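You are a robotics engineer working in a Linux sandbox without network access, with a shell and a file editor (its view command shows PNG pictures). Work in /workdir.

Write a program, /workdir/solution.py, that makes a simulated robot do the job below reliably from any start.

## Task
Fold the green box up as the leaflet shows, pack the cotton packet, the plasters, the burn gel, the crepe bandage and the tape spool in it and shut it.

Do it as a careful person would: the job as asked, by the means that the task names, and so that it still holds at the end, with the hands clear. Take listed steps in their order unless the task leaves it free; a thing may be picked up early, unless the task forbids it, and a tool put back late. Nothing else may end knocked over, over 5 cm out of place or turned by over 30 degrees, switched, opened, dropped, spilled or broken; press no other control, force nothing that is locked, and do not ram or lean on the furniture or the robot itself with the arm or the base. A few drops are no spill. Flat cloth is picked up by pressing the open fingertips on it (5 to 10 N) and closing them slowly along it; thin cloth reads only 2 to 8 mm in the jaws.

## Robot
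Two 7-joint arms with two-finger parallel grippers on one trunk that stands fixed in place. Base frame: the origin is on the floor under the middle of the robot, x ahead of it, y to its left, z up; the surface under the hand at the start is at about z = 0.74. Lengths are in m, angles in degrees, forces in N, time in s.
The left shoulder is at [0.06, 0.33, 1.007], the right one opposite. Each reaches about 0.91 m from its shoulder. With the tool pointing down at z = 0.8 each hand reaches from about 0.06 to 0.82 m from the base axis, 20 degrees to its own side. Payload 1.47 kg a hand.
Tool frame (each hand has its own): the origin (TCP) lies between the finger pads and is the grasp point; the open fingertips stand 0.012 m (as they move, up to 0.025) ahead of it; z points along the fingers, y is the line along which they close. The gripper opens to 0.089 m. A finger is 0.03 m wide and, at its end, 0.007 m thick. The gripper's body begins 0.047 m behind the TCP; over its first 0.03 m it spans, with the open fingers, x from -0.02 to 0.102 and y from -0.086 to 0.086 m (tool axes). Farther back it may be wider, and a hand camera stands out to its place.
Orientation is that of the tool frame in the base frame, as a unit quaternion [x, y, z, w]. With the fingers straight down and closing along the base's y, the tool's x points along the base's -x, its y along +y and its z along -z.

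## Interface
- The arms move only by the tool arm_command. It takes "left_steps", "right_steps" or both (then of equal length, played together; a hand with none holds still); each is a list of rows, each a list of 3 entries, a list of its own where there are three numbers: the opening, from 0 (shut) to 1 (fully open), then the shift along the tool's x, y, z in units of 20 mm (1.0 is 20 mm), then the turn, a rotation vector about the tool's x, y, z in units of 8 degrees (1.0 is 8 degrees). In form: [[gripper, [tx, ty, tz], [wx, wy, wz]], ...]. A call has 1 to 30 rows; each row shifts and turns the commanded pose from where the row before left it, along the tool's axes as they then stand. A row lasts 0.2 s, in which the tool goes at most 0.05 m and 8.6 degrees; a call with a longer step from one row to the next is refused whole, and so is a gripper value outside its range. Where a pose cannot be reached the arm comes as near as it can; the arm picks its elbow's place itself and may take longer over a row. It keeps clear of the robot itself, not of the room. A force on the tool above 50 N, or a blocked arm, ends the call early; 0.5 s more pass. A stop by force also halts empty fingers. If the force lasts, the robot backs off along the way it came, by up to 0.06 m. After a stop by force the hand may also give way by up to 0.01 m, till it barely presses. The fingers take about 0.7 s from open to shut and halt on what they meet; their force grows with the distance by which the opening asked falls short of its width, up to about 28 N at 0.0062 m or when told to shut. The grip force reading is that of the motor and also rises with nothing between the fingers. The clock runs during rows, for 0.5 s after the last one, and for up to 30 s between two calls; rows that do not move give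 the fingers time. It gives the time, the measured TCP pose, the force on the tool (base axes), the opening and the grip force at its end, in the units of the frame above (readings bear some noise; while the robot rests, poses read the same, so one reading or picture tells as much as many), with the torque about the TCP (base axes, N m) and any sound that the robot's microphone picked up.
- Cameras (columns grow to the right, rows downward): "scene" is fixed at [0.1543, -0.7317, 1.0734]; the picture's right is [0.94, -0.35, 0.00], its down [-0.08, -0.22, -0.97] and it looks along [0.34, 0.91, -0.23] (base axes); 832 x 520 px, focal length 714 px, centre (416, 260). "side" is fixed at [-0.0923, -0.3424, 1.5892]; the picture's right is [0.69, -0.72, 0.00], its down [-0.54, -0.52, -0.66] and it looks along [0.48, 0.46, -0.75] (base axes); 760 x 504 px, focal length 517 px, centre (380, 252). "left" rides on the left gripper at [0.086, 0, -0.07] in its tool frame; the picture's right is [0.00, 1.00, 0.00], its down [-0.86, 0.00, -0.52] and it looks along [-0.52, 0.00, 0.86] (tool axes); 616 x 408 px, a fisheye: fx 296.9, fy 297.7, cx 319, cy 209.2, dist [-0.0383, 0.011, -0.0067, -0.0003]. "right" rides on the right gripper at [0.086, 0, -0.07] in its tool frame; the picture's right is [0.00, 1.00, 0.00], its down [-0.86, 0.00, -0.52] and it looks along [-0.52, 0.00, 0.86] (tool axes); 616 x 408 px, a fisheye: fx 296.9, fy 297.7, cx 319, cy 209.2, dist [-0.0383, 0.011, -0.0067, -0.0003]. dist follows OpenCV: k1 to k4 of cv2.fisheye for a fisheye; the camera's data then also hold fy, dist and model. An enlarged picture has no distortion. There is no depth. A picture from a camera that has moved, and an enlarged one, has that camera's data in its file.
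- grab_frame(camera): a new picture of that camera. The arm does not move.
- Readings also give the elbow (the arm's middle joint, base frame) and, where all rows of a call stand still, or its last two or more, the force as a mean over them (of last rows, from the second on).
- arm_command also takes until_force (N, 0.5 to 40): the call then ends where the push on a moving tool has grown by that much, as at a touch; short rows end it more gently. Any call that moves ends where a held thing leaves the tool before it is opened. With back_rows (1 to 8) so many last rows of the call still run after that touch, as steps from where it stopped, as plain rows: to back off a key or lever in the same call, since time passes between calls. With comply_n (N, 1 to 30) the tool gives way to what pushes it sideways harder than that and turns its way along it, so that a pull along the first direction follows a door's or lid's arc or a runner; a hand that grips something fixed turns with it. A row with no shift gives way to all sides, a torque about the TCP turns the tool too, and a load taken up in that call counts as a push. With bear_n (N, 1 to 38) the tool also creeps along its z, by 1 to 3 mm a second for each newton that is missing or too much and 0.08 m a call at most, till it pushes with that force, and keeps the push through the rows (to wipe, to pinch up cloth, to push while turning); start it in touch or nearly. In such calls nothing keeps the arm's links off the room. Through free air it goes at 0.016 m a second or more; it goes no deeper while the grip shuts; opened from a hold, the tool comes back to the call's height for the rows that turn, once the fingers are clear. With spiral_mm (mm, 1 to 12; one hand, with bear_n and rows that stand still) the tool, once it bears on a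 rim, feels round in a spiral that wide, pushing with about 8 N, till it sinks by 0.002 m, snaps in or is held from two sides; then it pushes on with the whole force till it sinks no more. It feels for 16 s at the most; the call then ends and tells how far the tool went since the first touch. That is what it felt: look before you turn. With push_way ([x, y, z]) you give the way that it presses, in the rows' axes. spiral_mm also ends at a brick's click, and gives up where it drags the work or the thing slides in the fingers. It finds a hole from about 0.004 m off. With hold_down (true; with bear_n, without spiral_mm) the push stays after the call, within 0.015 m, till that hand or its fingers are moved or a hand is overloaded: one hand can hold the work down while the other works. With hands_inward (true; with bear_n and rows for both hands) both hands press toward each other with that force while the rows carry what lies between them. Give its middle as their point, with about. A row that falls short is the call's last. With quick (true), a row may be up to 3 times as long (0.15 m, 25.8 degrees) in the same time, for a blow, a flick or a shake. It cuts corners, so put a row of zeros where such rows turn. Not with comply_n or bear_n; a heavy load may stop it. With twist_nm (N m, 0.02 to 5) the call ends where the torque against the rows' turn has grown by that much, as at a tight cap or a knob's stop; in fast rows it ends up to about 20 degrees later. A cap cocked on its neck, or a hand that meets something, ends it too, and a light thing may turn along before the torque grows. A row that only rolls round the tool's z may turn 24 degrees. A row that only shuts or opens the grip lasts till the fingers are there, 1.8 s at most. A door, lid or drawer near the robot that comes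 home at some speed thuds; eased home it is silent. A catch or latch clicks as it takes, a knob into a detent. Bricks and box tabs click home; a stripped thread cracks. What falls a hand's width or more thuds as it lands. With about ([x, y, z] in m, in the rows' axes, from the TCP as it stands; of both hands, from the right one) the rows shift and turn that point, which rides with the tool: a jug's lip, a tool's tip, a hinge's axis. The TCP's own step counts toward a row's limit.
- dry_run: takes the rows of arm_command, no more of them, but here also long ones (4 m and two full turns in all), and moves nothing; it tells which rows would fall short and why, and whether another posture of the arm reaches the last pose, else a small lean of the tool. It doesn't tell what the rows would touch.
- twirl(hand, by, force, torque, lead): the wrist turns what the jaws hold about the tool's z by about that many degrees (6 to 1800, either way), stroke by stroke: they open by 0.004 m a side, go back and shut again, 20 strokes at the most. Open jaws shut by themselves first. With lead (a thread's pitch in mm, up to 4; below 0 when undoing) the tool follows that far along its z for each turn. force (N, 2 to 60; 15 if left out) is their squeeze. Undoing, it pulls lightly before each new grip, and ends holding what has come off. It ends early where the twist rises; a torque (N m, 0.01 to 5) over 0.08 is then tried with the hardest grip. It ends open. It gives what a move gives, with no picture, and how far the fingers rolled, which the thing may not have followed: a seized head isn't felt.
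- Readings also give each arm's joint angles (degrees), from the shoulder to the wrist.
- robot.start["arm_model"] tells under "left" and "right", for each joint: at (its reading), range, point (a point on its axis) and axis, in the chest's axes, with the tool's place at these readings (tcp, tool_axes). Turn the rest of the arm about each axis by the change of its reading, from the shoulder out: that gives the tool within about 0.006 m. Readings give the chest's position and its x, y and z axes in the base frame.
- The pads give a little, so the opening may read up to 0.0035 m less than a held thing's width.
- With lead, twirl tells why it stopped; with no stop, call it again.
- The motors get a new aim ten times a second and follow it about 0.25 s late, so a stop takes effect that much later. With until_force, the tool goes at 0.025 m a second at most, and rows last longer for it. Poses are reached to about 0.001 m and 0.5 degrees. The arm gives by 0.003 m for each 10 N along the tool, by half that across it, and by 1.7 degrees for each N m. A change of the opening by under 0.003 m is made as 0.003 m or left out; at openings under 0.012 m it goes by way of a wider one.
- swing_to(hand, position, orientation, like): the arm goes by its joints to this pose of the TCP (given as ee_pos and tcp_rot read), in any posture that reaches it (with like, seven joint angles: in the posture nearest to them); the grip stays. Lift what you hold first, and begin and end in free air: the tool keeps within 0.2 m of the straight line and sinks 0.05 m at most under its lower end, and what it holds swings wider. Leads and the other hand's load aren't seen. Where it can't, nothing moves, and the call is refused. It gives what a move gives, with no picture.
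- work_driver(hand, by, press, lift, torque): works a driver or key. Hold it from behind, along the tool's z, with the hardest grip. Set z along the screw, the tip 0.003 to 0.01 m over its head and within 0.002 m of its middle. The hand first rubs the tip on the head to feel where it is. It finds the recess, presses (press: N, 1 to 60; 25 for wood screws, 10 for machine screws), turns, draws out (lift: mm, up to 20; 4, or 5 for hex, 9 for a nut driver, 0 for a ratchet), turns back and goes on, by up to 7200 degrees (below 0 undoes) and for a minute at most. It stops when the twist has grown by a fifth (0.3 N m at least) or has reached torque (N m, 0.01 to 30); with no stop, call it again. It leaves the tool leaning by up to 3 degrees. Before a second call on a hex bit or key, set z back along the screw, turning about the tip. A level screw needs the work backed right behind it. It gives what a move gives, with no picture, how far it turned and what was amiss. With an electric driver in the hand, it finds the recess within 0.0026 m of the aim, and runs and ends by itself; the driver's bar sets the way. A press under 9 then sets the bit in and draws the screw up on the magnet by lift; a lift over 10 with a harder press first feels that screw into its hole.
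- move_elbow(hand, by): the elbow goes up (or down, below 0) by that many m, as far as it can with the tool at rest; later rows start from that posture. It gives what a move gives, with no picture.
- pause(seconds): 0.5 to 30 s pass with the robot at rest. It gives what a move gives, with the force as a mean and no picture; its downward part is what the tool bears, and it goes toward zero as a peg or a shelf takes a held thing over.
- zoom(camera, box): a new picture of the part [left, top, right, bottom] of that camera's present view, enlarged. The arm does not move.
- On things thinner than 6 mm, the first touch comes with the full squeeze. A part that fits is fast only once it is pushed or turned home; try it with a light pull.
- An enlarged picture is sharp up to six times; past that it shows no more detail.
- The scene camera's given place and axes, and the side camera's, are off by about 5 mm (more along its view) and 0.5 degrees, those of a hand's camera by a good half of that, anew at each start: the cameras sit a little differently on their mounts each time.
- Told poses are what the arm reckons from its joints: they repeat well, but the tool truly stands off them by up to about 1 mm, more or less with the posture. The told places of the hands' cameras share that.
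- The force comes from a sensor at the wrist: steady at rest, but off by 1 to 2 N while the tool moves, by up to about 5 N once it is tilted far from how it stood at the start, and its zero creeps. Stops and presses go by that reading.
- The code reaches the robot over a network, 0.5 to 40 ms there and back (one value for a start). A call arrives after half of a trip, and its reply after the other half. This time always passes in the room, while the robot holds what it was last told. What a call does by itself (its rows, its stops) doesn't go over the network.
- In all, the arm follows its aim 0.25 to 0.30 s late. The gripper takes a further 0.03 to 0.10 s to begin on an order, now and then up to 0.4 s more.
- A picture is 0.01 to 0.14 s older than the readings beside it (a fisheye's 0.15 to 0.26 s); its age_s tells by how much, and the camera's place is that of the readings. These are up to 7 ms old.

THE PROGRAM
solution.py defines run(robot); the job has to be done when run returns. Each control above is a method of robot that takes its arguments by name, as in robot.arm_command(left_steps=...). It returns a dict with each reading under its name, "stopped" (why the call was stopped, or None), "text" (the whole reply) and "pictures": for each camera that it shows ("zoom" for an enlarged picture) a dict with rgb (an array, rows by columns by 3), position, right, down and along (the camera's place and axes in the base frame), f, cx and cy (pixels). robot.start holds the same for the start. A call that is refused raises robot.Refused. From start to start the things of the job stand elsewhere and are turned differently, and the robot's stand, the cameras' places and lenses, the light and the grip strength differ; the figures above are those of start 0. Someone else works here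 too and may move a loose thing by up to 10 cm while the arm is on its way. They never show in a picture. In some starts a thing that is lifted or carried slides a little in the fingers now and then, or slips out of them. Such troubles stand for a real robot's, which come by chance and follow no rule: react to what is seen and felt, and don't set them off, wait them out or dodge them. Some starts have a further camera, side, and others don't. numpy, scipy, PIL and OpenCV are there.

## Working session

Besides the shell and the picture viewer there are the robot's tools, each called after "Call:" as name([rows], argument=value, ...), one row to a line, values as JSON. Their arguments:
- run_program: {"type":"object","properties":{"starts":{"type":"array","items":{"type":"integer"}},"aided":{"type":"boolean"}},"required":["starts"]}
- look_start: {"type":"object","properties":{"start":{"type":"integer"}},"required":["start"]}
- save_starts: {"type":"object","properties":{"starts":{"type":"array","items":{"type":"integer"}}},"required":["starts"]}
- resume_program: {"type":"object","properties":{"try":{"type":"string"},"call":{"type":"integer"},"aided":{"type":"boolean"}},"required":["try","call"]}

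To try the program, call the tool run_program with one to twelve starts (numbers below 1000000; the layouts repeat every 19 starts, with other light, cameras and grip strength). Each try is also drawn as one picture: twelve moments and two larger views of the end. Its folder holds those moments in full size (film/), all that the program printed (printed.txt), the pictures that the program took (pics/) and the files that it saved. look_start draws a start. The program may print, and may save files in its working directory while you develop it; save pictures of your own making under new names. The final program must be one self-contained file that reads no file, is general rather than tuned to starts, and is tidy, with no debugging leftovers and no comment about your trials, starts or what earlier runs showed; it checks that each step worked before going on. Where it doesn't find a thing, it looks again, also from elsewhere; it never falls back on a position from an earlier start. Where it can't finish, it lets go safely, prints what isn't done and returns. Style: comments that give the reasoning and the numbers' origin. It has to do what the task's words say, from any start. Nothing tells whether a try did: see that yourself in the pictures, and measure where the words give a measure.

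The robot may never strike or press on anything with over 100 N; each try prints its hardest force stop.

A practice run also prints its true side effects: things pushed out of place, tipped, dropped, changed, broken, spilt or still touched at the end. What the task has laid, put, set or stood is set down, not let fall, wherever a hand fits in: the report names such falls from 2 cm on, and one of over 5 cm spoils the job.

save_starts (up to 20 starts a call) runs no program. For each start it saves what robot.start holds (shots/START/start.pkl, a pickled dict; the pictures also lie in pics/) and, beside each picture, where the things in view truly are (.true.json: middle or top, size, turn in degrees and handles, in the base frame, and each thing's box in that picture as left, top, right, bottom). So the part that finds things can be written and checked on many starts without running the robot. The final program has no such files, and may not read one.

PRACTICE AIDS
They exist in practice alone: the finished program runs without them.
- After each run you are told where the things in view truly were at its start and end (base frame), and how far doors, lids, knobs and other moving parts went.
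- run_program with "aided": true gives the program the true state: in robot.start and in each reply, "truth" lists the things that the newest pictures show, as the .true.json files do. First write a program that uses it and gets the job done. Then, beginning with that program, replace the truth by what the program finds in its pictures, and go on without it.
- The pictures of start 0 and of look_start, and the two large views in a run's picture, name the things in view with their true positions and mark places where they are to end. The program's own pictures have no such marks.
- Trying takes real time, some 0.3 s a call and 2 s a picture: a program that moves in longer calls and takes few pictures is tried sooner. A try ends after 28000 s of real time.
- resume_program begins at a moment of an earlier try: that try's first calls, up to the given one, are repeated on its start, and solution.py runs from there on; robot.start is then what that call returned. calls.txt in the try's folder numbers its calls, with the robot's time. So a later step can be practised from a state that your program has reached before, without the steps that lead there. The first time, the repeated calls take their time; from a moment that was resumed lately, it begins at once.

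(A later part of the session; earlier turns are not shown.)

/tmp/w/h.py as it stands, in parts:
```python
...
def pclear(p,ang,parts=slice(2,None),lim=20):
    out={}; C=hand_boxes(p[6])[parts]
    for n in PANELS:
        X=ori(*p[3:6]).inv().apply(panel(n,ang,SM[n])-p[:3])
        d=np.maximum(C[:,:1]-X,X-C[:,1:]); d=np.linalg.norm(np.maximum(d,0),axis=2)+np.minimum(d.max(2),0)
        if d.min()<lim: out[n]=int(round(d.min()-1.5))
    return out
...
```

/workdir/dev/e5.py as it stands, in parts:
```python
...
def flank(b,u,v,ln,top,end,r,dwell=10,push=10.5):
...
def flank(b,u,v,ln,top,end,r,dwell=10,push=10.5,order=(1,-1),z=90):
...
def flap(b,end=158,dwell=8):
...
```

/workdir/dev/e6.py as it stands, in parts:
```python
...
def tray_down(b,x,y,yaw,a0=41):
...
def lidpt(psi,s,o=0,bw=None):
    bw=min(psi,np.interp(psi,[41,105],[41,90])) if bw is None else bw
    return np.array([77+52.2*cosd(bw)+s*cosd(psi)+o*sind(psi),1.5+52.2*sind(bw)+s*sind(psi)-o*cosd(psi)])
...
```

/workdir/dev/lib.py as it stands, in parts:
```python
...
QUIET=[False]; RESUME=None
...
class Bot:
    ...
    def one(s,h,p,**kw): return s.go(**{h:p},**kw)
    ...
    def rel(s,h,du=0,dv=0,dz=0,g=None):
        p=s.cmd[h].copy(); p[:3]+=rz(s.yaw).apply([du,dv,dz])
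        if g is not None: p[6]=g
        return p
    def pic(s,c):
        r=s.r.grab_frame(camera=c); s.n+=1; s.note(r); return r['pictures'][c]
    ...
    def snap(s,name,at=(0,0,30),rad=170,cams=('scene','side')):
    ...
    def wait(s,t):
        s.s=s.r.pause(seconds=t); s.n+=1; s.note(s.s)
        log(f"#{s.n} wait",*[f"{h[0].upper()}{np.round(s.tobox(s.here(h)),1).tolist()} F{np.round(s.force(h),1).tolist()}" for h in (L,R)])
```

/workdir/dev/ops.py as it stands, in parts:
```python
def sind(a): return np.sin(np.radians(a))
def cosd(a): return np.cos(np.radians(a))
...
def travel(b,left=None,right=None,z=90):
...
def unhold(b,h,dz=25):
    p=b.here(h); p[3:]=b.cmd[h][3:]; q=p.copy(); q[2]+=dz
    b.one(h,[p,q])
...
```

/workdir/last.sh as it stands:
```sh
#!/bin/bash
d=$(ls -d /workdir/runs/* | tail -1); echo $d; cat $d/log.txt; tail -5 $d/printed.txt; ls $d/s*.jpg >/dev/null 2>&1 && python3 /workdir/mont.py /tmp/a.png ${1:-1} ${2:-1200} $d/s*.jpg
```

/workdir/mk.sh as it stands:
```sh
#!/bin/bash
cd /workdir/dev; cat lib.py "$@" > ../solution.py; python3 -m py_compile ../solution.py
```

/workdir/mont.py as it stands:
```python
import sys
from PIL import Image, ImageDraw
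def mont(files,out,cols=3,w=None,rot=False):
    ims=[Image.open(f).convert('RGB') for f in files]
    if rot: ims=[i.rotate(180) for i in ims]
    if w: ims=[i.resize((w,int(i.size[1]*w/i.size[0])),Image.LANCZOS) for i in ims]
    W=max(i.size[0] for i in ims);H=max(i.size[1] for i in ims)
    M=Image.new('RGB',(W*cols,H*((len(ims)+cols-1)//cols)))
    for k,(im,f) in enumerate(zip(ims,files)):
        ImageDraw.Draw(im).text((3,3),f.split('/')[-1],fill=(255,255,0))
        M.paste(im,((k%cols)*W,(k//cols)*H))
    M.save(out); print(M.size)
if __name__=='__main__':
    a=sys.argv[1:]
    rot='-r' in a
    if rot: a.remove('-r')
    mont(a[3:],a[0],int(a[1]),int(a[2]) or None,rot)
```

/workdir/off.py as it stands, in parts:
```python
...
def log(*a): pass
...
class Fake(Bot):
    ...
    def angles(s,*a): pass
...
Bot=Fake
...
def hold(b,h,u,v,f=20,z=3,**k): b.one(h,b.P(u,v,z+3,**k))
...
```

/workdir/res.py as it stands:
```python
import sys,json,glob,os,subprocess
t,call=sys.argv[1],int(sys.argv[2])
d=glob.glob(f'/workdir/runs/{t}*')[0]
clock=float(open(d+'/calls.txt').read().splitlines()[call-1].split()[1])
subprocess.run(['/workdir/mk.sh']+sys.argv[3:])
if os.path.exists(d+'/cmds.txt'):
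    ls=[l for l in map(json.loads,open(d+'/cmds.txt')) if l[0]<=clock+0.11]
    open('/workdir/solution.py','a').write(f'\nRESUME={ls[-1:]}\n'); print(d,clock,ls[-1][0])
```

View /tmp/a.png

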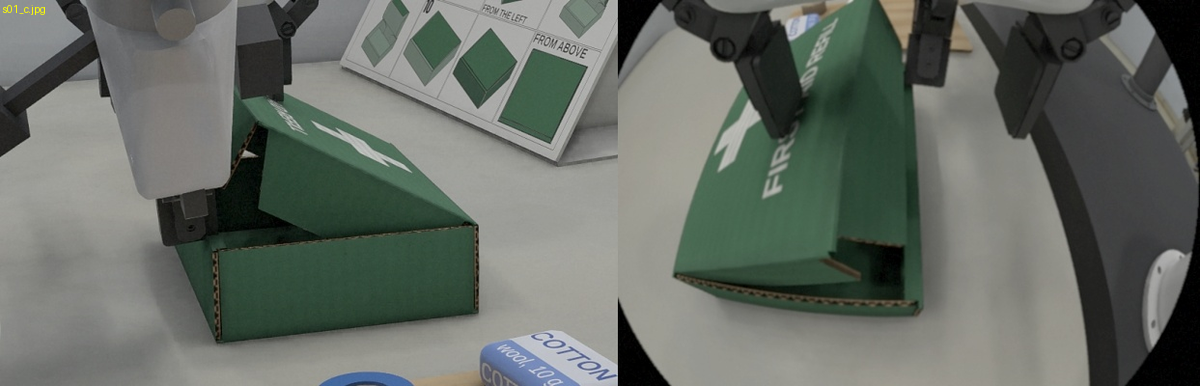

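```bash
cd /workdir && cat >> dev/e6.py <<'E'
def close2(b):
    P=b.P; V=30
    def K(psi,l=0,g=89):
        u,z=lidpt(psi,113.6,1.5)
        return P(u,V,z,yaw=270,lu=-l,g=g,at=(0,g/2,0))
    for w in ((152,18,50),(152,18,32),(161,18,32),(170,18,32)):
        b.one(L,K(*w),v=50); b.angles()
    b.snap('d',at=(0,0,60),rad=170,cams=('scene',L))
    for w in ((171,0,89),(176,0,89),(179,0,89),(182,0,89),(184,0,89)):
        b.one(L,K(*w),v=50); b.angles()
    b.wait(2)
    b.one(L,b.rel(L,dz=60)); unhold(b,R); b.wait(3)
    b.snap('e',at=(0,0,60),rad=170,cams=('scene',L))
E
cat > dev/r.py <<'E'
def run(robot):
    b=Bot(robot); b.o=np.array([398.7,166.5,740]); b.yaw=-3.4
    close2(b)
E
python3 res.py 058 207 ops.py e5.py e6.py r.py; python3 off.py 399 166 -3
```

```text
/workdir/runs/058_start0 383.5 383.5
close2:438 cl 15 L 296 297 R 390
close2:438 cl 13 L 295 296 R 390
close2:438 cl 11 L 294 295 R 390
close2:440 cl 14 L 296 310 R 390
```

Call:
resume_program(try="058_start0", call=207, aided=true)

```text
start 0: the program ran to its end; ended at 401 s after 18 calls; force stops 0; side effects: aid box lid is still touched; picture: runs/059_start0/film.png
truly, at the start (base frame, m): green box middle [0.381, 0.213, 0.741], turned -107.0 degrees; cotton packet middle [0.455, -0.082, 0.761], turned -82.0 degrees; green box inside top [0.383, 0.213, 0.743], turned -107.0 degrees; plasters middle [0.373, -0.172, 0.759], turned -96.0 degrees; burn gel middle [0.265, -0.123, 0.76], turned -86.0 degrees; crepe bandage middle [0.455, -0.178, 0.761], turned -90.0 degrees; tape spool middle [0.358, -0.074, 0.758], turned -90.0 degrees; goods board middle [0.363, -0.124, 0.744], turned -90.0 degrees; green box back wall middle [0.48, 0.183, 0.741], turned to -0.0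 degrees (shut 90.0, open 0.0); green box left side middle [0.418, 0.331, 0.741], turned to 0.0 degrees (shut 90.0, open 0.0); green box front wall middle [0.283, 0.244, 0.741], turned to -0.0 degrees (shut 90.0, open 0.0); green box right side middle [0.345, 0.095, 0.741], turned to 0.0 degrees (shut 90.0, open 0.0); green box left back ear middle [0.516, 0.3, 0.741], turned to 0.0 degrees (shut 90.0, open 0.0); green box right back ear middle [0.443, 0.065, 0.741], turned to 0.0 degrees (shut 90.0, open 0.0); green box wall top middle [0.254, 0.253, 0.741], turned to -0.0 degrees (shut 90.0, open 0.0); green box right lid wing middle [0.544, 0.045, 0.741], turned to 0.0 degrees (shut 90.0, open 0.0)
truly, at the end (base frame, m): green box middle [0.4, 0.168, 0.742], turned -93.0 degrees; cotton packet middle [0.455, -0.082, 0.761], turned -82.0 degrees; green box inside top [0.401, 0.168, 0.743], turned -93.0 degrees; plasters middle [0.373, -0.172, 0.759], turned -96.0 degrees; burn gel middle [0.265, -0.123, 0.76], turned -86.0 degrees; crepe bandage middle [0.455, -0.178, 0.761], turned -90.0 degrees; tape spool middle [0.358, -0.074, 0.758], turned -90.0 degrees; green box lid flap middle [0.343, 0.171, 0.83], turned to 95.7 degrees (shut 90.0, open 0.0); green box wall top middle [0.326, 0.172, 0.794], turned to 91.9 degrees (shut 90.0, open 0.0); green box right front ear middle [0.323, 0.106, 0.768], turned to 89.6 degrees (shut 90.0, open 0.0); green box front wall middle [0.323, 0.173, 0.768], turned to 89.5 degrees (shut 90.0, open 0.0); green box inner wall middle [0.33, 0.172, 0.768], turned to 87.3 degrees (shut 90.0, open 0.0); green box right lid wing middle [0.399, 0.079, 0.806], turned to 98.2 degrees (shut 90.0, open 0.0); green box lid middle [0.415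, 0.167, 0.823], turned to 71.4 degrees (shut 90.0, open 0.0); green box right side middle [0.394, 0.072, 0.768], turned to 90.5 degrees (shut 90.0, open 0.0); green box left lid wing middle [0.409, 0.257, 0.806], turned to 97.0 degrees (shut 90.0, open 0.0)
truly, parts that move: green box back wall turns from 90 (shut) to 0 (open) degrees: -0 at the start, -0 to 41.3 on the way, 39 at the end; green box left side turns from 90 (shut) to 0 (open) degrees: 0 at the start, 0 to 91.3 on the way, 91.3 at the end; green box front wall turns from 90 (shut) to 0 (open) degrees: -0 at the start, -0 to 90.5 on the way, 89.5 at the end; green box right side turns from 90 (shut) to 0 (open) degrees: 0 at the start, 0 to 90.5 on the way, 90.5 at the end; green box left back ear turns from 90 (shut) to 0 (open) degrees: 0 at the start, 0 to 88.5 on the way, 88.5 at the end; green box right back ear turns from 90 (shut) to 0 (open) degrees: 0 at the start, 0 to 89 on the way, 89 at the end; green box wall top turns from 90 (shut) to 0 (open) degrees: -0 at the start, -0 to 91.9 on the way, 91.9 at the end; green box right lid wing turns from 90 (shut) to 0 (open) degrees: 0 at the start, 0 to 98.4 on the way, 98.2 at the end
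```

```bash
cd /workdir && ./last.sh 1 1200
```

```text
/workdir/runs/059_start0
#1  t=384.8 L[-45.7,28.5,100.1] F[0.8,-1.3,0.6] g50.1/0.4 err[0.7,-1.5,-0.5,0.4] R[-84.4,-62.4,54.6] F[-0.8,-1.8,17.7] g0.0/22.8  
   ==  box [1,2,1] 0.4 0 FW=90 IW=87 LLW=97 LID=62 LF=94 RFE=90 RLW=98 RS=90 WT=92
#2  t=386.1 L[-37.8,29.2,102] F[-0.8,0.1,1.3] g32.4/0.6 err[0,-0.8,-1.4,0.3]  
   ==  box [1,2,1] 0.4 0 LID=65 LF=106
#3  t=387.2 L[-45.1,29,85.4] F[-0.6,-0.7,0.9] g32.4/1.2 err[0.1,-1,-1.8,0.3]  
   ==  box [1,2,1] 0.4 0 LID=71 LF=105
#4  t=388.1 L[-50.6,28.2,68.7] F[0.8,-0.7,0.8] g32.4/0.5 err[-0.7,-1.8,-1.3,0.3]  
   ==  box [1,2,1] 0.4 0 LID=80 LF=98
   == d box [1,2,1] 0.4 0 FW=90 IW=87 LLW=97 LS=91? LID=80 LF=98 RFE=90 RLW=98 RS=90 WT=92
#8  t=389.5 L[-79.9,28.8,72] F[0.5,0.1,0.5] g88.8/0.1  
   ==  box [1,2,1] 0.4 0 LID=81 LF=97
#9  t=390.3 L[-80.6,28.8,62.3] F[0.6,-0.2,0.6] g88.8/0.0  
   ==  box [1,2,1] 0.4 0 LID=86 LF=96
CLEARANCE  15
#10  t=391.0 L[-80.6,28.5,55.6] F[0.4,-0.1,0.7] g88.8/0.0 err[0.5,-1.5,-1.5,0.2]  
   ==  box [1,2,1] 0.4 0 LID=90
CLEARANCE  13
#11  t=391.8 L[-80.9,29,50.4] F[0.1,0,2.3] g88.8/0.1  
   ==  box [1,2,1] 0.4 0 LID=92
CLEARANCE  11
#12  t=392.5 L[-78.4,28.6,48.5] F[1.2,1.5,5.2] g89.7/1.6 err[2.5,-1.4,1.3,0.5]  
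   ==  box [1,2,1] 0.4 0 
#13 wait L[-78.4,28.6,48.5] F[1.3,1.5,5.5] R[-84.5,-62.4,54.6] F[-1,-1.7,17.6]
#14  t=396.2 L[-80.7,29.3,106.1] F[0.3,0.1,0.1] g88.8/0.3  
#15  t=397.1 R[-84.1,-61.6,76.2] F[0.8,0.1,-1] g0.0/23.0 err[0.3,0.8,-3.4,0.3]  
#16 wait L[-80.4,29.2,106] F[0.2,-0.2,0] R[-83.8,-61.5,76.2] F[0.5,0.1,-1]
   == e box [1,2,2] 0.4 0 FW=90 IW=87 LLW=97 LS=91? LID=71 LF=96 RFE=90 RLW=98 RS=90 WT=92
(1200, 772)
```

View /tmp/a.png

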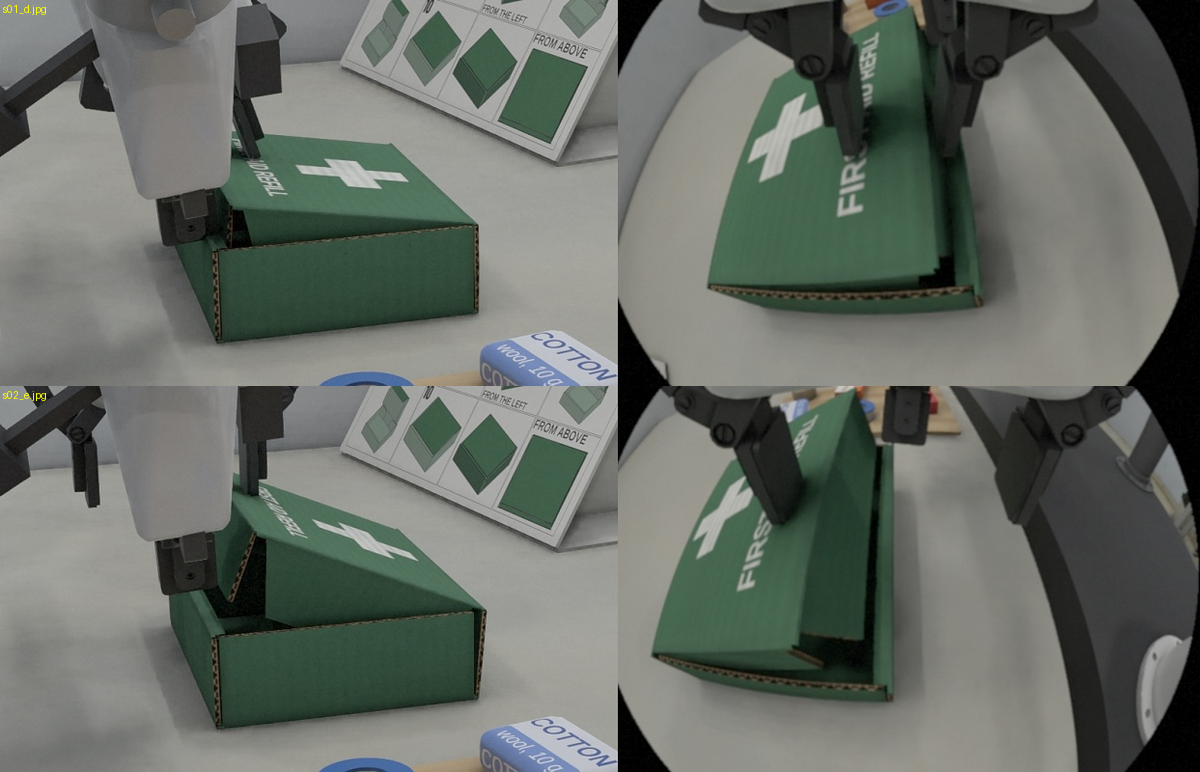

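```bash
cd /tmp/w && cat > t.py <<'E'
from h import *
for v,lv,lu in ((-65,-25,-5),(-80,-35,-5),(-82,-40,-5),(-84,-45,-5),(-82,-40,-15)):
    p=P(-87,v,59,lu=lu,lv=lv)
    print(v,lv,lu,[pclear(p,dict(BW=90,LID=l,LF=56,RLW=95,LLW=95),parts=slice(None),lim=12) for l in (35,45,55,63)])
E
python3 t.py
```

```text
-65 -25 -5 [{'LF': 5}, {'LF': -12}, {'LF': -8}, {'LID': 8, 'LF': -12}]
-80 -35 -5 [{}, {'LF': 0}, {'LF': 2}, {'LF': -5}]
-82 -40 -5 [{}, {'LF': 5}, {'LF': 7}, {'LF': -2}]
-84 -45 -5 [{}, {'LF': 8}, {}, {'LF': 1}]
-82 -40 -15 [{}, {}, {'LF': 7}, {'LF': 1}]
```

```bash
cd /workdir && cat >> dev/e6.py <<'E'
def close(b):
    P=b.P; V=30
    def K(psi,l=0,g=89,back=0):
        if psi<90: u,z=lidpt(psi,143.6)+[2+back,-24]
        else: u,z=lidpt(psi,119.6,1.5)
        return P(u,V,z,yaw=270,lu=-l,g=g,at=(0,g/2,0))
    k=dict(lu=-12,lv=-42)
    travel(b,K(39,back=15),P(-85,-82,80,**k),z=190)
    hold(b,R,-85,-82,z=56,f=18,**k)
    b.one(L,[K(q) for q in np.linspace(39,152,15)],v=80); b.angles()
    for w in ((152,0,62),(152,6,48),(152,12,38),(153,20,28),(161,20,28),(170,20,28)):
        b.one(L,K(*w),v=50); b.angles()
    b.snap('d',at=(0,0,60),rad=170,cams=('scene',L))
    for w in ((172,0,70),(179,0,70),(183,0,70)):
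        b.one(L,K(*w),v=50); b.angles()
    b.wait(10)
    b.one(L,b.rel(L,dz=60)); b.angles(); unhold(b,R); b.wait(3); b.pic('side'); b.angles(); b.wait(20)
    b.snap('e',at=(0,0,60),rad=170,cams=('scene',L))
E
cat > dev/r.py <<'E'
def run(robot):
    b=Bot(robot); b.o=np.array([267,196.2,740]); b.yaw=-2; QUIET[0]=True
    unhold(b,L)
    flank(b,215,91.7,46,48,154,36,push=9.5,order=(1,),z=195);flank(b,215,91.7,46,48,152,36,push=9.5,order=(-1,)); flap(b,end=100,dwell=1)
    tray_down(b,400,165,-3); log(b.n); QUIET[0]=False; close(b)
E
python3 res.py 052 141 ops.py e5.py e6.py r.py; python3 off.py 267 196 -2
```

```text
/workdir/runs/052_start0 258.7 258.7
flap:346>lift:31 cl 10 L 487 516 R 541
flap:347>lower:214 cl 11 L 488 515 R 541
```

Call:
resume_program(try="052_start0", call=141, aided=true)

```text
start 0: the program crashed; ended at 373 s after 62 calls; force stops 1, the hardest at 54 N; side effects: aid box front is still touched; aid box roll is still touched; aid box lid is still touched; aid box flap is still touched; picture: runs/060_start0/film.png
truly, at the start (base frame, m): green box middle [0.381, 0.213, 0.741], turned -107.0 degrees; cotton packet middle [0.455, -0.082, 0.761], turned -82.0 degrees; green box inside top [0.383, 0.213, 0.743], turned -107.0 degrees; plasters middle [0.373, -0.172, 0.759], turned -96.0 degrees; burn gel middle [0.265, -0.123, 0.76], turned -86.0 degrees; crepe bandage middle [0.455, -0.178, 0.761], turned -90.0 degrees; tape spool middle [0.358, -0.074, 0.758], turned -90.0 degrees; goods board middle [0.363, -0.124, 0.744], turned -90.0 degrees; green box back wall middle [0.48, 0.183, 0.741], turned to -0.0 degrees (shut 90.0, open 0.0); green box left side middle [0.418, 0.331, 0.741], turned to 0.0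 degrees (shut 90.0, open 0.0); green box front wall middle [0.283, 0.244, 0.741], turned to -0.0 degrees (shut 90.0, open 0.0); green box right side middle [0.345, 0.095, 0.741], turned to 0.0 degrees (shut 90.0, open 0.0); green box left back ear middle [0.516, 0.3, 0.741], turned to 0.0 degrees (shut 90.0, open 0.0); green box right back ear middle [0.443, 0.065, 0.741], turned to 0.0 degrees (shut 90.0, open 0.0); green box wall top middle [0.254, 0.253, 0.741], turned to -0.0 degrees (shut 90.0, open 0.0); green box right lid wing middle [0.544, 0.045, 0.741], turned to 0.0 degrees (shut 90.0, open 0.0)
truly, at the end (base frame, m): green box middle [0.375, 0.169, 0.741], turned -90.0 degrees; cotton packet middle [0.455, -0.082, 0.761], turned -82.0 degrees; green box inside top [0.377, 0.169, 0.743], turned -90.0 degrees; plasters middle [0.373, -0.172, 0.759], turned -96.0 degrees; burn gel middle [0.265, -0.123, 0.76], turned -86.0 degrees; crepe bandage middle [0.455, -0.178, 0.761], turned -90.0 degrees; tape spool middle [0.358, -0.074, 0.758], turned -90.0 degrees; green box lid flap middle [0.387, 0.169, 0.93], turned to -18.8 degrees (shut 90.0, open 0.0); green box right front ear middle [0.302, 0.102, 0.768], turned to 89.6 degrees (shut 90.0, open 0.0); green box right side middle [0.376, 0.073, 0.768], turned to 90.5 degrees (shut 90.0, open 0.0); green box lid middle [0.432, 0.169, 0.85], turned to 56.7 degrees (shut 90.0, open 0.0); green box wall top middle [0.302, 0.169, 0.794], turned to 91.9 degrees (shut 90.0, open 0.0); green box left lid wing middle [0.414, 0.26, 0.841], turned to 93.6 degrees (shut 90.0, open 0.0); green box front wall middle [0.299, 0.169, 0.768], turned to 89.5 degrees (shut 90.0, open 0.0); green box right lid wing middle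 [0.414, 0.078, 0.841], turned to 93.0 degrees (shut 90.0, open 0.0); green box left side middle [0.375, 0.265, 0.768], turned to 91.3 degrees (shut 90.0, open 0.0)
truly, parts that move: green box back wall turns from 90 (shut) to 0 (open) degrees: -0 at the start, -0 to 41.7 on the way, 38.9 at the end; green box left side turns from 90 (shut) to 0 (open) degrees: 0 at the start, 0 to 91.4 on the way, 91.3 at the end; green box front wall turns from 90 (shut) to 0 (open) degrees: -0 at the start, -0 to 90.3 on the way, 89.5 at the end; green box right side turns from 90 (shut) to 0 (open) degrees: 0 at the start, 0 to 90.6 on the way, 90.5 at the end; green box left back ear turns from 90 (shut) to 0 (open) degrees: 0 at the start, 0 to 88.6 on the way, 88.5 at the end; green box right back ear turns from 90 (shut) to 0 (open) degrees: 0 at the start, 0 to 89 on the way, 89 at the end; green box wall top turns from 90 (shut) to 0 (open) degrees: -0 at the start, -0 to 91.9 on the way, 91.9 at the end; green box right lid wing turns from 90 (shut) to 0 (open) degrees: 0 at the start, 0 to 156.6 on the way, 93 at the end
Traceback (most recent call last):
  File "solution.py", line 464, in run
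    tray_down(b,400,165,-3); log(b.n); QUIET[0]=False; close(b)
                                                       ~~~~~^^^
  File "solution.py", line 451, in close
    b.one(L,[K(q) for q in np.linspace(39,152,15)],v=80); b.angles()
    ~~~~~^^^^^^^^^^^^^^^^^^^^^^^^^^^^^^^^^^^^^^^^^^^^^^^
  File "solution.py", line 110, in one
    def one(s,h,p,**kw): return s.go(**{h:p},**kw)
                                ~~~~^^^^^^^^^^^^^^
  File "solution.py", line 104, in go
    if s.s['stopped'] and 'until_force' not in kw and 'left the tool' not in s.s['stopped']: raise Stop(s.s['stopped'])
                                                                                             ^^^^^^^^^^^^^^^^^^^^^^^^^^
<run_path>.Stop: stopped in row 29 (left hand): the force on the tool passed its limit at 54 N (the readings are from after the stop); the commanded pose is now the measured one
```

```bash
cd /workdir && ./last.sh 1 1200 | sed 's/FW=90? IW=87? LBE=88 //'
```

```text
/workdir/runs/060_start0
hold right 6 [217,-63.3,2.9] [0.3,0.5,24.9]
lift 0 True 48 40 [-0.3,11.6,5.3]
   ==  box [20,0,52] 0.0 42 BW=42 LLW=44 LS=91 RBE=89 RFE=90? RS=91
   ==  box [20,0,52] 0.0 42 LLW=16
   ==  box [19,0,52] 0.0 41 LLW=156
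   == rel box [19,0,52] 0.0 41 BW=41 LLW=94 LS=91 RBE=89 RFE=90? RS=91
frame [267.3,196.4,740] -1.5
hold left 22 [215.1,45.3,7.3] [-0.7,0.3,26.2]
lift 0 True 48 39 [-1.2,-8.5,4.2]
   ==  box [19,0,52] -0.5 41 RLW=46
   ==  box [19,0,52] -0.5 41 RLW=18
   ==  box [19,0,52] -0.5 41 RLW=154
   == rel box [19,0,52] -0.5 41 BW=41 LLW=94 LS=91 RBE=89 RFE=90? RLW=93 RS=91
frame [267.3,196.4,740] -1.5
hold right 38 [196.3,-37.2,7.2] [-1.2,-2.6,27]
lift 0 True 48 37 [8.8,0.6,2.7]
   ==  box [19,-1,52] 0.5 41 LF=44
   ==  box [19,-1,52] 0.5 41 LF=19
   ==  box [19,-1,52] 0.5 41 LF=97
   == rel box [19,-1,52] 0.5 41 BW=41 LLW=94 LS=91 LF=55 RBE=89 RFE=90? RLW=93 RS=90
frame [267.3,195.7,740] -1.4
   ==  box [19,1,52] -0.6 41 
   ==  box [18,1,52] 0.0 41 
   ==  box [-1,1,2] 0.0 0 BW=39
frame [399,165.8,740] -3.0
   == down box [0,0,1] -0.0 0 BW=39 FW=90 IW=87 LBE=88? LLW=94 LS=91? LF=55? RBE=89 RFE=90 RLW=93 RS=90 WT=92
57
hold right 61 [-83.7,-80.2,58.2] [-0.7,0.9,17.8]
#62  t=372.5 L[-42.5,30.4,150.8] F[-0.6,1.9,3.7] g88.8/0.3 R[-87.1,-81.7,59.5] F[-0.4,-2.5,3.7] g0.0/22.3 stopped in row 29 (left hand): the force on the tool passed its limit at 54 N (the readings are from after the stop) 
                                ~~~~^^^^^^^^^^^^^^
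  File "solution.py", line 104, in go
    if s.s['stopped'] and 'until_force' not in kw and 'left the tool' not in s.s['stopped']: raise Stop(s.s['stopped'])
                                                                                             ^^^^^^^^^^^^^^^^^^^^^^^^^^
<run_path>.Stop: stopped in row 29 (left hand): the force on the tool passed its limit at 54 N (the readings are from after the stop); the commanded pose is now the measured one
```

View /tmp/a.png

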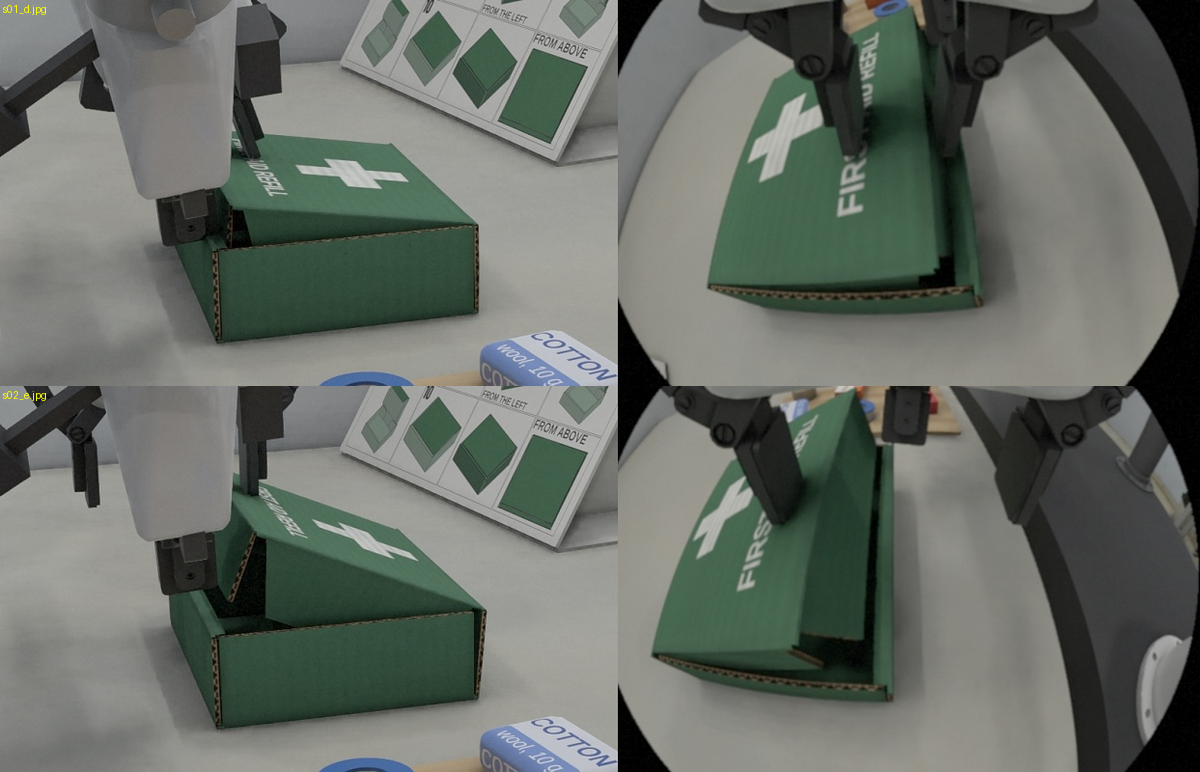

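```bash
cd /workdir && cat >> dev/e6.py <<'E'
def close(b):
    P=b.P; V=30
    def T(p,l=0,g=80): return P(p[0],V,p[1],yaw=270,lu=-l,g=g,at=(0,g/2,0))
    def F(psi): return lidpt(psi,143.6+15*cosd(58),-15*sind(58))+[2,0]
    def K(psi,l=0,g=80): return T(lidpt(psi,119.6,1.5),l,g)
    k=dict(lu=-12,lv=-42)
    travel(b,T(F(39)+[20,0]),P(-85,-82,80,**k),z=205)
    hold(b,R,-85,-82,z=56,f=18,**k)
    b.one(L,[T(F(q)) for q in np.linspace(39,90,7)]+[T(lidpt(92,145,3)),K(95)],v=80); b.angles()
    b.one(L,[K(q) for q in np.linspace(100,152,8)],v=80); b.angles()
    for w in ((152,0,62),(152,6,48),(152,12,38),(153,20,28),(161,20,28),(170,20,28)):
        b.one(L,K(*w),v=50); b.angles()
    b.snap('d',at=(0,0,60),rad=170,cams=('scene',L))
    for w in ((172,0,70),(179,0,70),(183,0,70)):
        b.one(L,K(*w),v=50); b.angles()
    b.wait(10)
    b.one(L,b.rel(L,dz=60)); b.angles(); unhold(b,R); b.wait(3); b.pic('side'); b.angles(); b.wait(20)
    b.snap('e',at=(0,0,60),rad=170,cams=('scene',L))
E
cat > dev/r.py <<'E'
def run(robot):
    b=Bot(robot); b.o=np.array([399,165.8,740]); b.yaw=-3; close(b)
E
python3 res.py 060 198 ops.py e5.py e6.py r.py; rm /tmp/a.png
```

```text
/workdir/runs/060_start0 360.1 360.1
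```

Call:
resume_program(try="060_start0", call=198, aided=true)

```text
start 0: the program ran to its end; ended at 420 s after 25 calls; force stops 0; side effects: aid box flap is still touched; picture: runs/061_start0/film.png
truly, at the start (base frame, m): green box middle [0.381, 0.213, 0.741], turned -107.0 degrees; cotton packet middle [0.455, -0.082, 0.761], turned -82.0 degrees; green box inside top [0.383, 0.213, 0.743], turned -107.0 degrees; plasters middle [0.373, -0.172, 0.759], turned -96.0 degrees; burn gel middle [0.265, -0.123, 0.76], turned -86.0 degrees; crepe bandage middle [0.455, -0.178, 0.761], turned -90.0 degrees; tape spool middle [0.358, -0.074, 0.758], turned -90.0 degrees; goods board middle [0.363, -0.124, 0.744], turned -90.0 degrees; green box back wall middle [0.48, 0.183, 0.741], turned to -0.0 degrees (shut 90.0, open 0.0); green box left side middle [0.418, 0.331, 0.741], turned to 0.0 degrees (shut 90.0, open 0.0); green box front wall middle [0.283, 0.244, 0.741], turned to -0.0 degrees (shut 90.0, open 0.0); green box right side middle [0.345, 0.095, 0.741], turned to 0.0 degrees (shut 90.0, open 0.0); green box left back ear middle [0.516, 0.3, 0.741], turned to 0.0 degrees (shut 90.0, open 0.0); green box right back ear middle [0.443, 0.065, 0.741], turned to 0.0 degrees (shut 90.0, open 0.0); green box wall top middle [0.254, 0.253, 0.741], turned to -0.0 degrees (shut 90.0, open 0.0); green box right lid wing middle [0.544, 0.045, 0.741], turned to 0.0 degrees (shut 90.0, open 0.0)
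truly, at the end (base frame, m): green box middle [0.421, 0.154, 0.741], turned -102.0 degrees; cotton packet middle [0.455, -0.082, 0.761], turned -82.0 degrees; plasters middle [0.373, -0.172, 0.759], turned -96.0 degrees; burn gel middle [0.265, -0.123, 0.76], turned -86.0 degrees; crepe bandage middle [0.455, -0.178, 0.761], turned -90.0 degrees; tape spool middle [0.358, -0.074, 0.758], turned -90.0 degrees; green box lid flap middle [0.355, 0.168, 0.842], turned to 56.6 degrees (shut 90.0, open 0.0); green box right front ear middle [0.336, 0.104, 0.768], turned to 89.6 degrees (shut 90.0, open 0.0); green box wall top middle [0.35, 0.169, 0.794], turned to 91.9 degrees (shut 90.0, open 0.0); green box right lid wing middle [0.407, 0.063, 0.807], turned to 91.9 degrees (shut 90.0, open 0.0); green box front wall middle [0.346, 0.17, 0.768], turned to 89.5 degrees (shut 90.0, open 0.0); green box inner wall middle [0.353, 0.168, 0.768], turned to 87.3 degrees (shut 90.0, open 0.0); green box right side middle [0.401, 0.06, 0.768], turned to 90.5 degrees (shut 90.0, open 0.0); green box lid middle [0.437, 0.15, 0.824], turned to 70.4 degrees (shut 90.0, open 0.0); green box left lid wing middle [0.445, 0.242, 0.807], turned to 92.5 degrees (shut 90.0, open 0.0); green box left side middle [0.442, 0.247, 0.768], turned to 91.3 degrees (shut 90.0, open 0.0)
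truly, parts that move: green box back wall turns from 90 (shut) to 0 (open) degrees: -0 at the start, -0 to 41.7 on the way, 38.9 at the end; green box left side turns from 90 (shut) to 0 (open) degrees: 0 at the start, 0 to 91.4 on the way, 91.3 at the end; green box front wall turns from 90 (shut) to 0 (open) degrees: -0 at the start, -0 to 89.5 on the way, 89.5 at the end; green box right side turns from 90 (shut) to 0 (open) degrees: 0 at the start, 0 to 90.6 on the way, 90.5 at the end; green box left back ear turns from 90 (shut) to 0 (open) degrees: 0 at the start, 0 to 88.6 on the way, 88.5 at the end; green box right back ear turns from 90 (shut) to 0 (open) degrees: 0 at the start, 0 to 89 on the way, 89 at the end; green box wall top turns from 90 (shut) to 0 (open) degrees: -0 at the start, -0 to 91.9 on the way, 91.9 at the end; green box right lid wing turns from 90 (shut) to 0 (open) degrees: 0 at the start, 0 to 156.6 on the way, 91.9 at the end
```

```bash
cd /workdir && ./last.sh 1 1200
```

```text
/workdir/runs/061_start0
hold right 3 [-82.8,-81,55.3] [-0.6,-2,15.7]
#4  t=370.3 L[35.8,29.6,171.7] F[0.3,1.2,3.2] g82.8/0.1  
   ==  box [0,0,1] 0.0 0 BW=39? FW=90 IW=87 LLW=94 LID=16 LF=66 RBE=89? RFE=90 RLW=93 RS=90 WT=92
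#5  t=372.7 L[-67.3,29.5,109.5] F[-0.9,-1.7,1.5] g82.5/0.4 err[0.6,-0.5,-1.7,0.2]  
   ==  box [0,0,1] 0.0 0 LID=62 LF=60
#6  t=373.9 L[-58.6,29.4,109.9] F[-1.7,1.4,1.8] g63.9/0.0  
   ==  box [0,0,1] 0.0 0 LID=65 LF=59
#7  t=374.7 L[-51.7,29.3,108.2] F[-2.4,0.1,2.1] g48.9/0.1  
   ==  box [0,0,1] 0.0 0 LID=66 LF=64
#8  t=375.4 L[-46.6,28.7,106.3] F[-3.8,0.6,2.2] g37.5/0.5 err[-0.1,-1.3,-0.9,0.2]  
   ==  box [1,0,1] -1.0 0 LF=78
#9  t=376.9 L[-42,29.1,103.6] F[-2.8,-1.7,1.7] g28.5/0.0  
   ==  box [8,-4,1] -5.0 0 LID=69 LF=77
#10  t=377.9 L[-48.6,29.6,88.4] F[-2.2,-0.1,1.5] g27.9/0.0  
   ==  box [9,-5,2] -5.0 0 LID=75 LF=71
#11  t=378.8 L[-52.3,29.3,71.9] F[-2.4,1.5,5.6] g28.8/0.7 err[1.3,-0.7,0.7,0.4]  
   ==  box [10,-6,1] -6.0 0 LID=81 LF=64
   == d box [10,-6,1] -6.0 0 BW=39? FW=90 IW=87 LLW=92 LID=81 LF=63 RBE=89? RFE=90 RLW=92 RS=90 WT=92
#15  t=380.2 L[-74.5,29.4,71.4] F[-0.2,0.6,2.5] g70.8/0.1 err[1.7,-0.6,-0.4,0.1]  
   ==  box [16,-11,1] -9.0 0 LID=83 LF=50
#16  t=381.1 L[-73.2,29.3,59.5] F[3.1,3,6.6] g72.3/3.1 err[4.4,-0.7,2.2,0.5]  
   ==  box [16,-11,3] -9.0 1 LID=86 LF=29
#17  t=382.4 L[-73.4,28.9,50.3] F[4,0,5.5] g73.2/3.7 err[4.1,-1.1,1.3,0.6]  
   ==  box [15,-10,5] -9.0 3 LF=22
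#18 wait L[-73.5,28.8,50.5] F[3.4,0.2,5] R[-83.7,-79.7,54.8] F[-1.6,-0.1,14.3]
#19  t=394.5 L[-76.6,29,107.4] F[-1,0,0.9] g69.9/0.1 err[0.9,-1,-1.6,0.2]  
   ==  box [15,-10,2] -8.0 0 LID=70 LF=57
#20  t=395.4 R[-80,-80.4,77.3] F[0.7,0.1,-1.5] g0.0/22.9 err[1.7,0,-2.8,0.3]  
#21 wait L[-76.4,29.2,107.2] F[0.5,0,0.2] R[-80.5,-80,77.3] F[0.5,0.1,-1.3]
   ==  box [23,-11,1] -9.0 0 LS=91 LID=70
#23 wait L[-76.4,29.2,107.1] F[0.5,-0.1,0.2] R[-80.4,-80,77.3] F[0.5,0,-1.7]
   == e box [23,-11,1] -9.0 0 BW=39? FW=90 IW=87 LLW=92 LS=91 LID=70 LF=57 RBE=89? RFE=90 RLW=92 RS=90 WT=92
(1200, 772)
```

View /tmp/a.png

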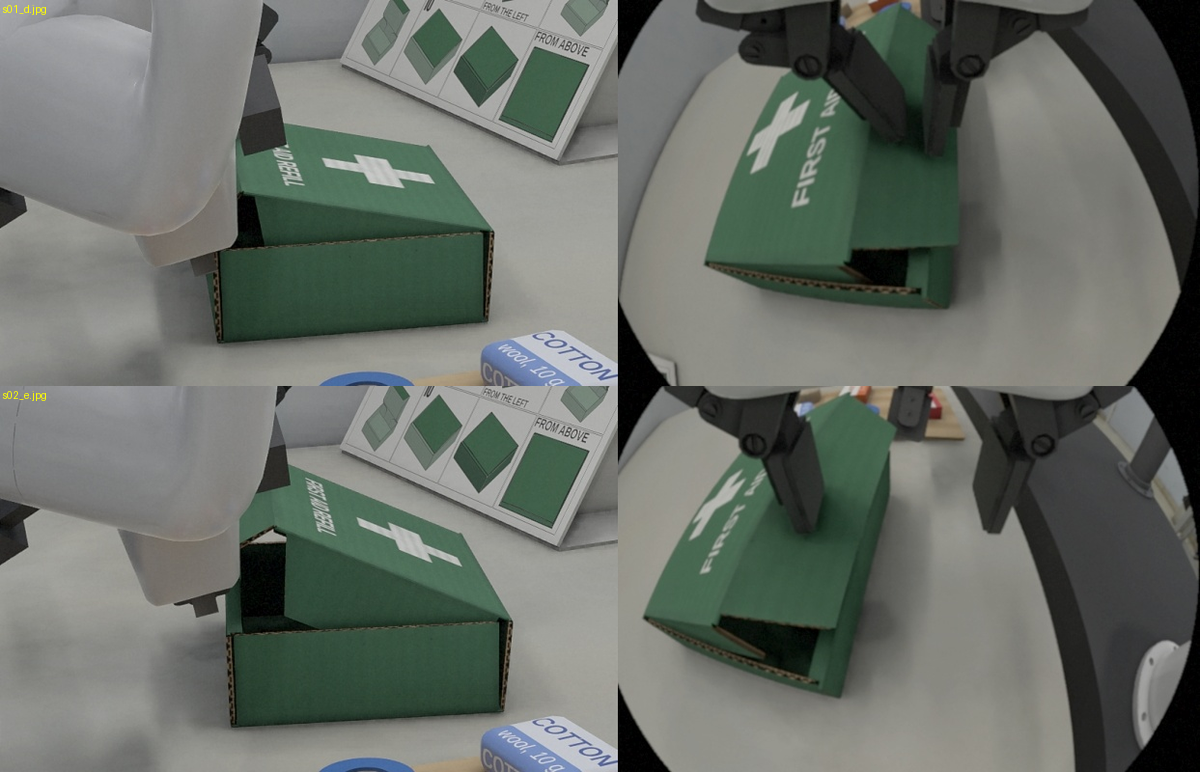

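```bash
cd /workdir && cat >> dev/e6.py <<'E'
def close(b):
    P=b.P; V=10
    def K(psi,l=0,g=80,back=0):
        if psi-l<90: (u,z),h=lidpt(psi,143.6,1.5),-24
        else: (u,z),h=lidpt(psi,119.6,1.5),0
        return P(u+back,V,z,yaw=270,lu=-l,g=g,at=(0,g/2,h))
    k=dict(lu=-12,lv=-42)
    travel(b,K(39,-30,60,back=12),P(-85,-82,80,**k),z=205)
    hold(b,R,-85,-82,z=56,f=18,**k)
    for qs in (np.linspace(39,100,8),np.linspace(107,152,7)):
        b.one(L,[K(q,np.interp(q,[60,110],[-30,0]),np.interp(q,[45,70],[60,80])) for q in qs],v=80); b.angles()
    unhold(b,R)
    k=dict(yaw=-180,lv=-5,lu=3,g=89)
    b.one(R,[P(-85,-170,110,lv=-20),P(40,-190,110,yaw=-150,lv=-10,g=89),P(120,-100,80,**k),P(120,-15,70,**k),P(105,-15,25,**k),P(96,-15,25,**k)]); b.angles()
    for w in ((152,0,62),(152,6,48),(152,12,38),(153,20,28),(161,20,28),(170,20,28)):
        b.one(L,K(*w),v=50); b.angles()
    b.snap('d',at=(0,0,60),rad=170,cams=('scene',L))
    for w in ((172,0,70),(179,0,70),(183,0,70)):
        b.one(L,K(*w),v=50); b.angles()
    b.wait(10)
    b.one(L,b.rel(L,dz=60)); b.angles(); b.one(R,b.rel(R,du=30)); b.wait(3); b.pic('side'); b.angles(); b.wait(20)
    b.snap('e',at=(0,0,60),rad=170,cams=('scene',L))
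E
python3 res.py 060 198 ops.py e5.py e6.py r.py; python3 off.py 399 166 -3; rm /tmp/a.png
```

```text
/workdir/runs/060_start0 360.1 360.1
close:485>travel:168 cl 152 L 459 720 R 522
close:486>hold:29 cl 245 L 705 705 R 307
close:488 cl 96 L 455 703 R 307
```

Call:
resume_program(try="060_start0", call=198, aided=true)

```text
start 0: the program crashed; ended at 363 s after 1 calls; force stops 0; side effects: none; picture: runs/062_start0/film.png
truly, at the start (base frame, m): green box middle [0.381, 0.213, 0.741], turned -107.0 degrees; cotton packet middle [0.455, -0.082, 0.761], turned -82.0 degrees; green box inside top [0.383, 0.213, 0.743], turned -107.0 degrees; plasters middle [0.373, -0.172, 0.759], turned -96.0 degrees; burn gel middle [0.265, -0.123, 0.76], turned -86.0 degrees; crepe bandage middle [0.455, -0.178, 0.761], turned -90.0 degrees; tape spool middle [0.358, -0.074, 0.758], turned -90.0 degrees; goods board middle [0.363, -0.124, 0.744], turned -90.0 degrees; green box back wall middle [0.48, 0.183, 0.741], turned to -0.0 degrees (shut 90.0, open 0.0); green box left side middle [0.418, 0.331, 0.741], turned to 0.0 degrees (shut 90.0, open 0.0); green box front wall middle [0.283, 0.244, 0.741], turned to -0.0 degrees (shut 90.0, open 0.0); green box right side middle [0.345, 0.095, 0.741], turned to 0.0 degrees (shut 90.0, open 0.0); green box left back ear middle [0.516, 0.3, 0.741], turned to 0.0 degrees (shut 90.0, open 0.0); green box right back ear middle [0.443, 0.065, 0.741], turned to 0.0 degrees (shut 90.0, open 0.0); green box wall top middle [0.254, 0.253, 0.741], turned to -0.0 degrees (shut 90.0, open 0.0); green box right lid wing middle [0.544, 0.045, 0.741], turned to 0.0 degrees (shut 90.0, open 0.0)
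truly, at the end (base frame, m): green box middle [0.399, 0.166, 0.741], turned -93.0 degrees; cotton packet middle [0.455, -0.082, 0.761], turned -82.0 degrees; green box inside top [0.401, 0.166, 0.743], turned -93.0 degrees; plasters middle [0.373, -0.172, 0.759], turned -96.0 degrees; burn gel middle [0.265, -0.123, 0.76], turned -86.0 degrees; crepe bandage middle [0.455, -0.178, 0.761], turned -90.0 degrees; tape spool middle [0.358, -0.074, 0.758], turned -90.0 degrees; green box lid flap middle [0.627, 0.153, 0.886], turned to 54.6 degrees (shut 90.0, open 0.0); green box lid middle [0.573, 0.156, 0.82], turned to -0.3 degrees (shut 90.0, open 0.0); green box left lid wing middle [0.568, 0.247, 0.837], turned to 93.6 degrees (shut 90.0, open 0.0); green box right lid wing middle [0.557, 0.066, 0.837], turned to 93.3 degrees (shut 90.0, open 0.0); green box wall top middle [0.326, 0.17, 0.794], turned to 91.9 degrees (shut 90.0, open 0.0); green box right front ear middle [0.322, 0.103, 0.768], turned to 89.6 degrees (shut 90.0, open 0.0); green box right side middle [0.394, 0.07, 0.768], turned to 90.5 degrees (shut 90.0, open 0.0); green box front wall middle [0.322, 0.17, 0.768], turned to 89.5 degrees (shut 90.0, open 0.0); green box inner wall middle [0.329, 0.17, 0.768], turned to 87.3 degrees (shut 90.0, open 0.0)
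truly, parts that move: green box back wall turns from 90 (shut) to 0 (open) degrees: -0 at the start, -0 to 38.9 on the way, 38.9 at the end; green box left side turns from 90 (shut) to 0 (open) degrees: 0 at the start, 0 to 0 on the way, 0 at the end; green box front wall turns from 90 (shut) to 0 (open) degrees: -0 at the start, -0 to 89.5 on the way, 89.5 at the end; green box right side turns from 90 (shut) to 0 (open) degrees: 0 at the start, 0 to 90.5 on the way, 90.5 at the end; green box left back ear turns from 90 (shut) to 0 (open) degrees: 0 at the start, 0 to 0 on the way, 0 at the end; green box right back ear turns from 90 (shut) to 0 (open) degrees: 0 at the start, 0 to 89 on the way, 89 at the end; green box wall top turns from 90 (shut) to 0 (open) degrees: -0 at the start, -0 to 91.9 on the way, 91.9 at the end; green box right lid wing turns from 90 (shut) to 0 (open) degrees: 0 at the start, 0 to 93.3 on the way, 93.3 at the end
Traceback (most recent call last):
  File "solution.py", line 501, in run
    b=Bot(robot); b.o=np.array([399,165.8,740]); b.yaw=-3; close(b)
                                                           ~~~~~^^^
  File "solution.py", line 485, in close
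    travel(b,K(39,-30,60,back=12),P(-85,-82,80,**k),z=205)
    ~~~~~~^^^^^^^^^^^^^^^^^^^^^^^^^^^^^^^^^^^^^^^^^^^^^^^^
  File "solution.py", line 168, in travel
    b.go(**{h:[X[h] for X in way]+[goal[h]] for h in goal}); QUIET[0]=q
    ~~~~^^^^^^^^^^^^^^^^^^^^^^^^^^^^^^^^^^^^^^^^^^^^^^^^^^^
  File "solution.py", line 103, in go
    if any('out of reach' in k for k in s.s): raise Stop('reach')
                                              ^^^^^^^^^^^^^^^^^^^
<run_path>.Stop: reach
```

```bash
cd /workdir && ./last.sh 1 1200
```

```text
/workdir/runs/062_start0
#1  t=363.0 L[196.5,20.5,202] F[0.9,0.8,-1.1] g60.0/0.0 err[-7.7,10.5,84.2,1.8] R[-84.4,-80.8,202] F[0.5,0.1,-1.2] g0.0/22.7 err[0.6,1.2,122,0.3]  {'left hand out of reach,approached as far as the arm can': 'row 10 (row 10: the arm is stretched; short by 0.014 m and 2.0 degrees)'}
    ~~~~^^^^^^^^^^^^^^^^^^^^^^^^^^^^^^^^^^^^^^^^^^^^^^^^^^^
  File "solution.py", line 103, in go
    if any('out of reach' in k for k in s.s): raise Stop('reach')
                                              ^^^^^^^^^^^^^^^^^^^
<run_path>.Stop: reach
```

```bash
cd /workdir && cat > dev/r.py <<'E'
def run(robot):
    b=Bot(robot); b.o=np.array([267.3,195.7,740]); b.yaw=-1.4; QUIET[0]=True; tray_down(b,360,165,-3); QUIET[0]=False; close(b)
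E
python3 res.py 060 190 ops.py e5.py e6.py r.py; python3 off.py 267 196 -1; sed -n 189,192p runs/060*/calls.txt
```

```text
/workdir/runs/060_start0 346.4 346.4
close:493 cl 41 L 230 239 R 609
close:493 cl 47 L 221 229 R 609
close:496 cl 37 L 229 281 R 609
189 345.3 s arm_command
190 346.4 s arm_command
191 349.9 s arm_command
192 351.1 s arm_command
```

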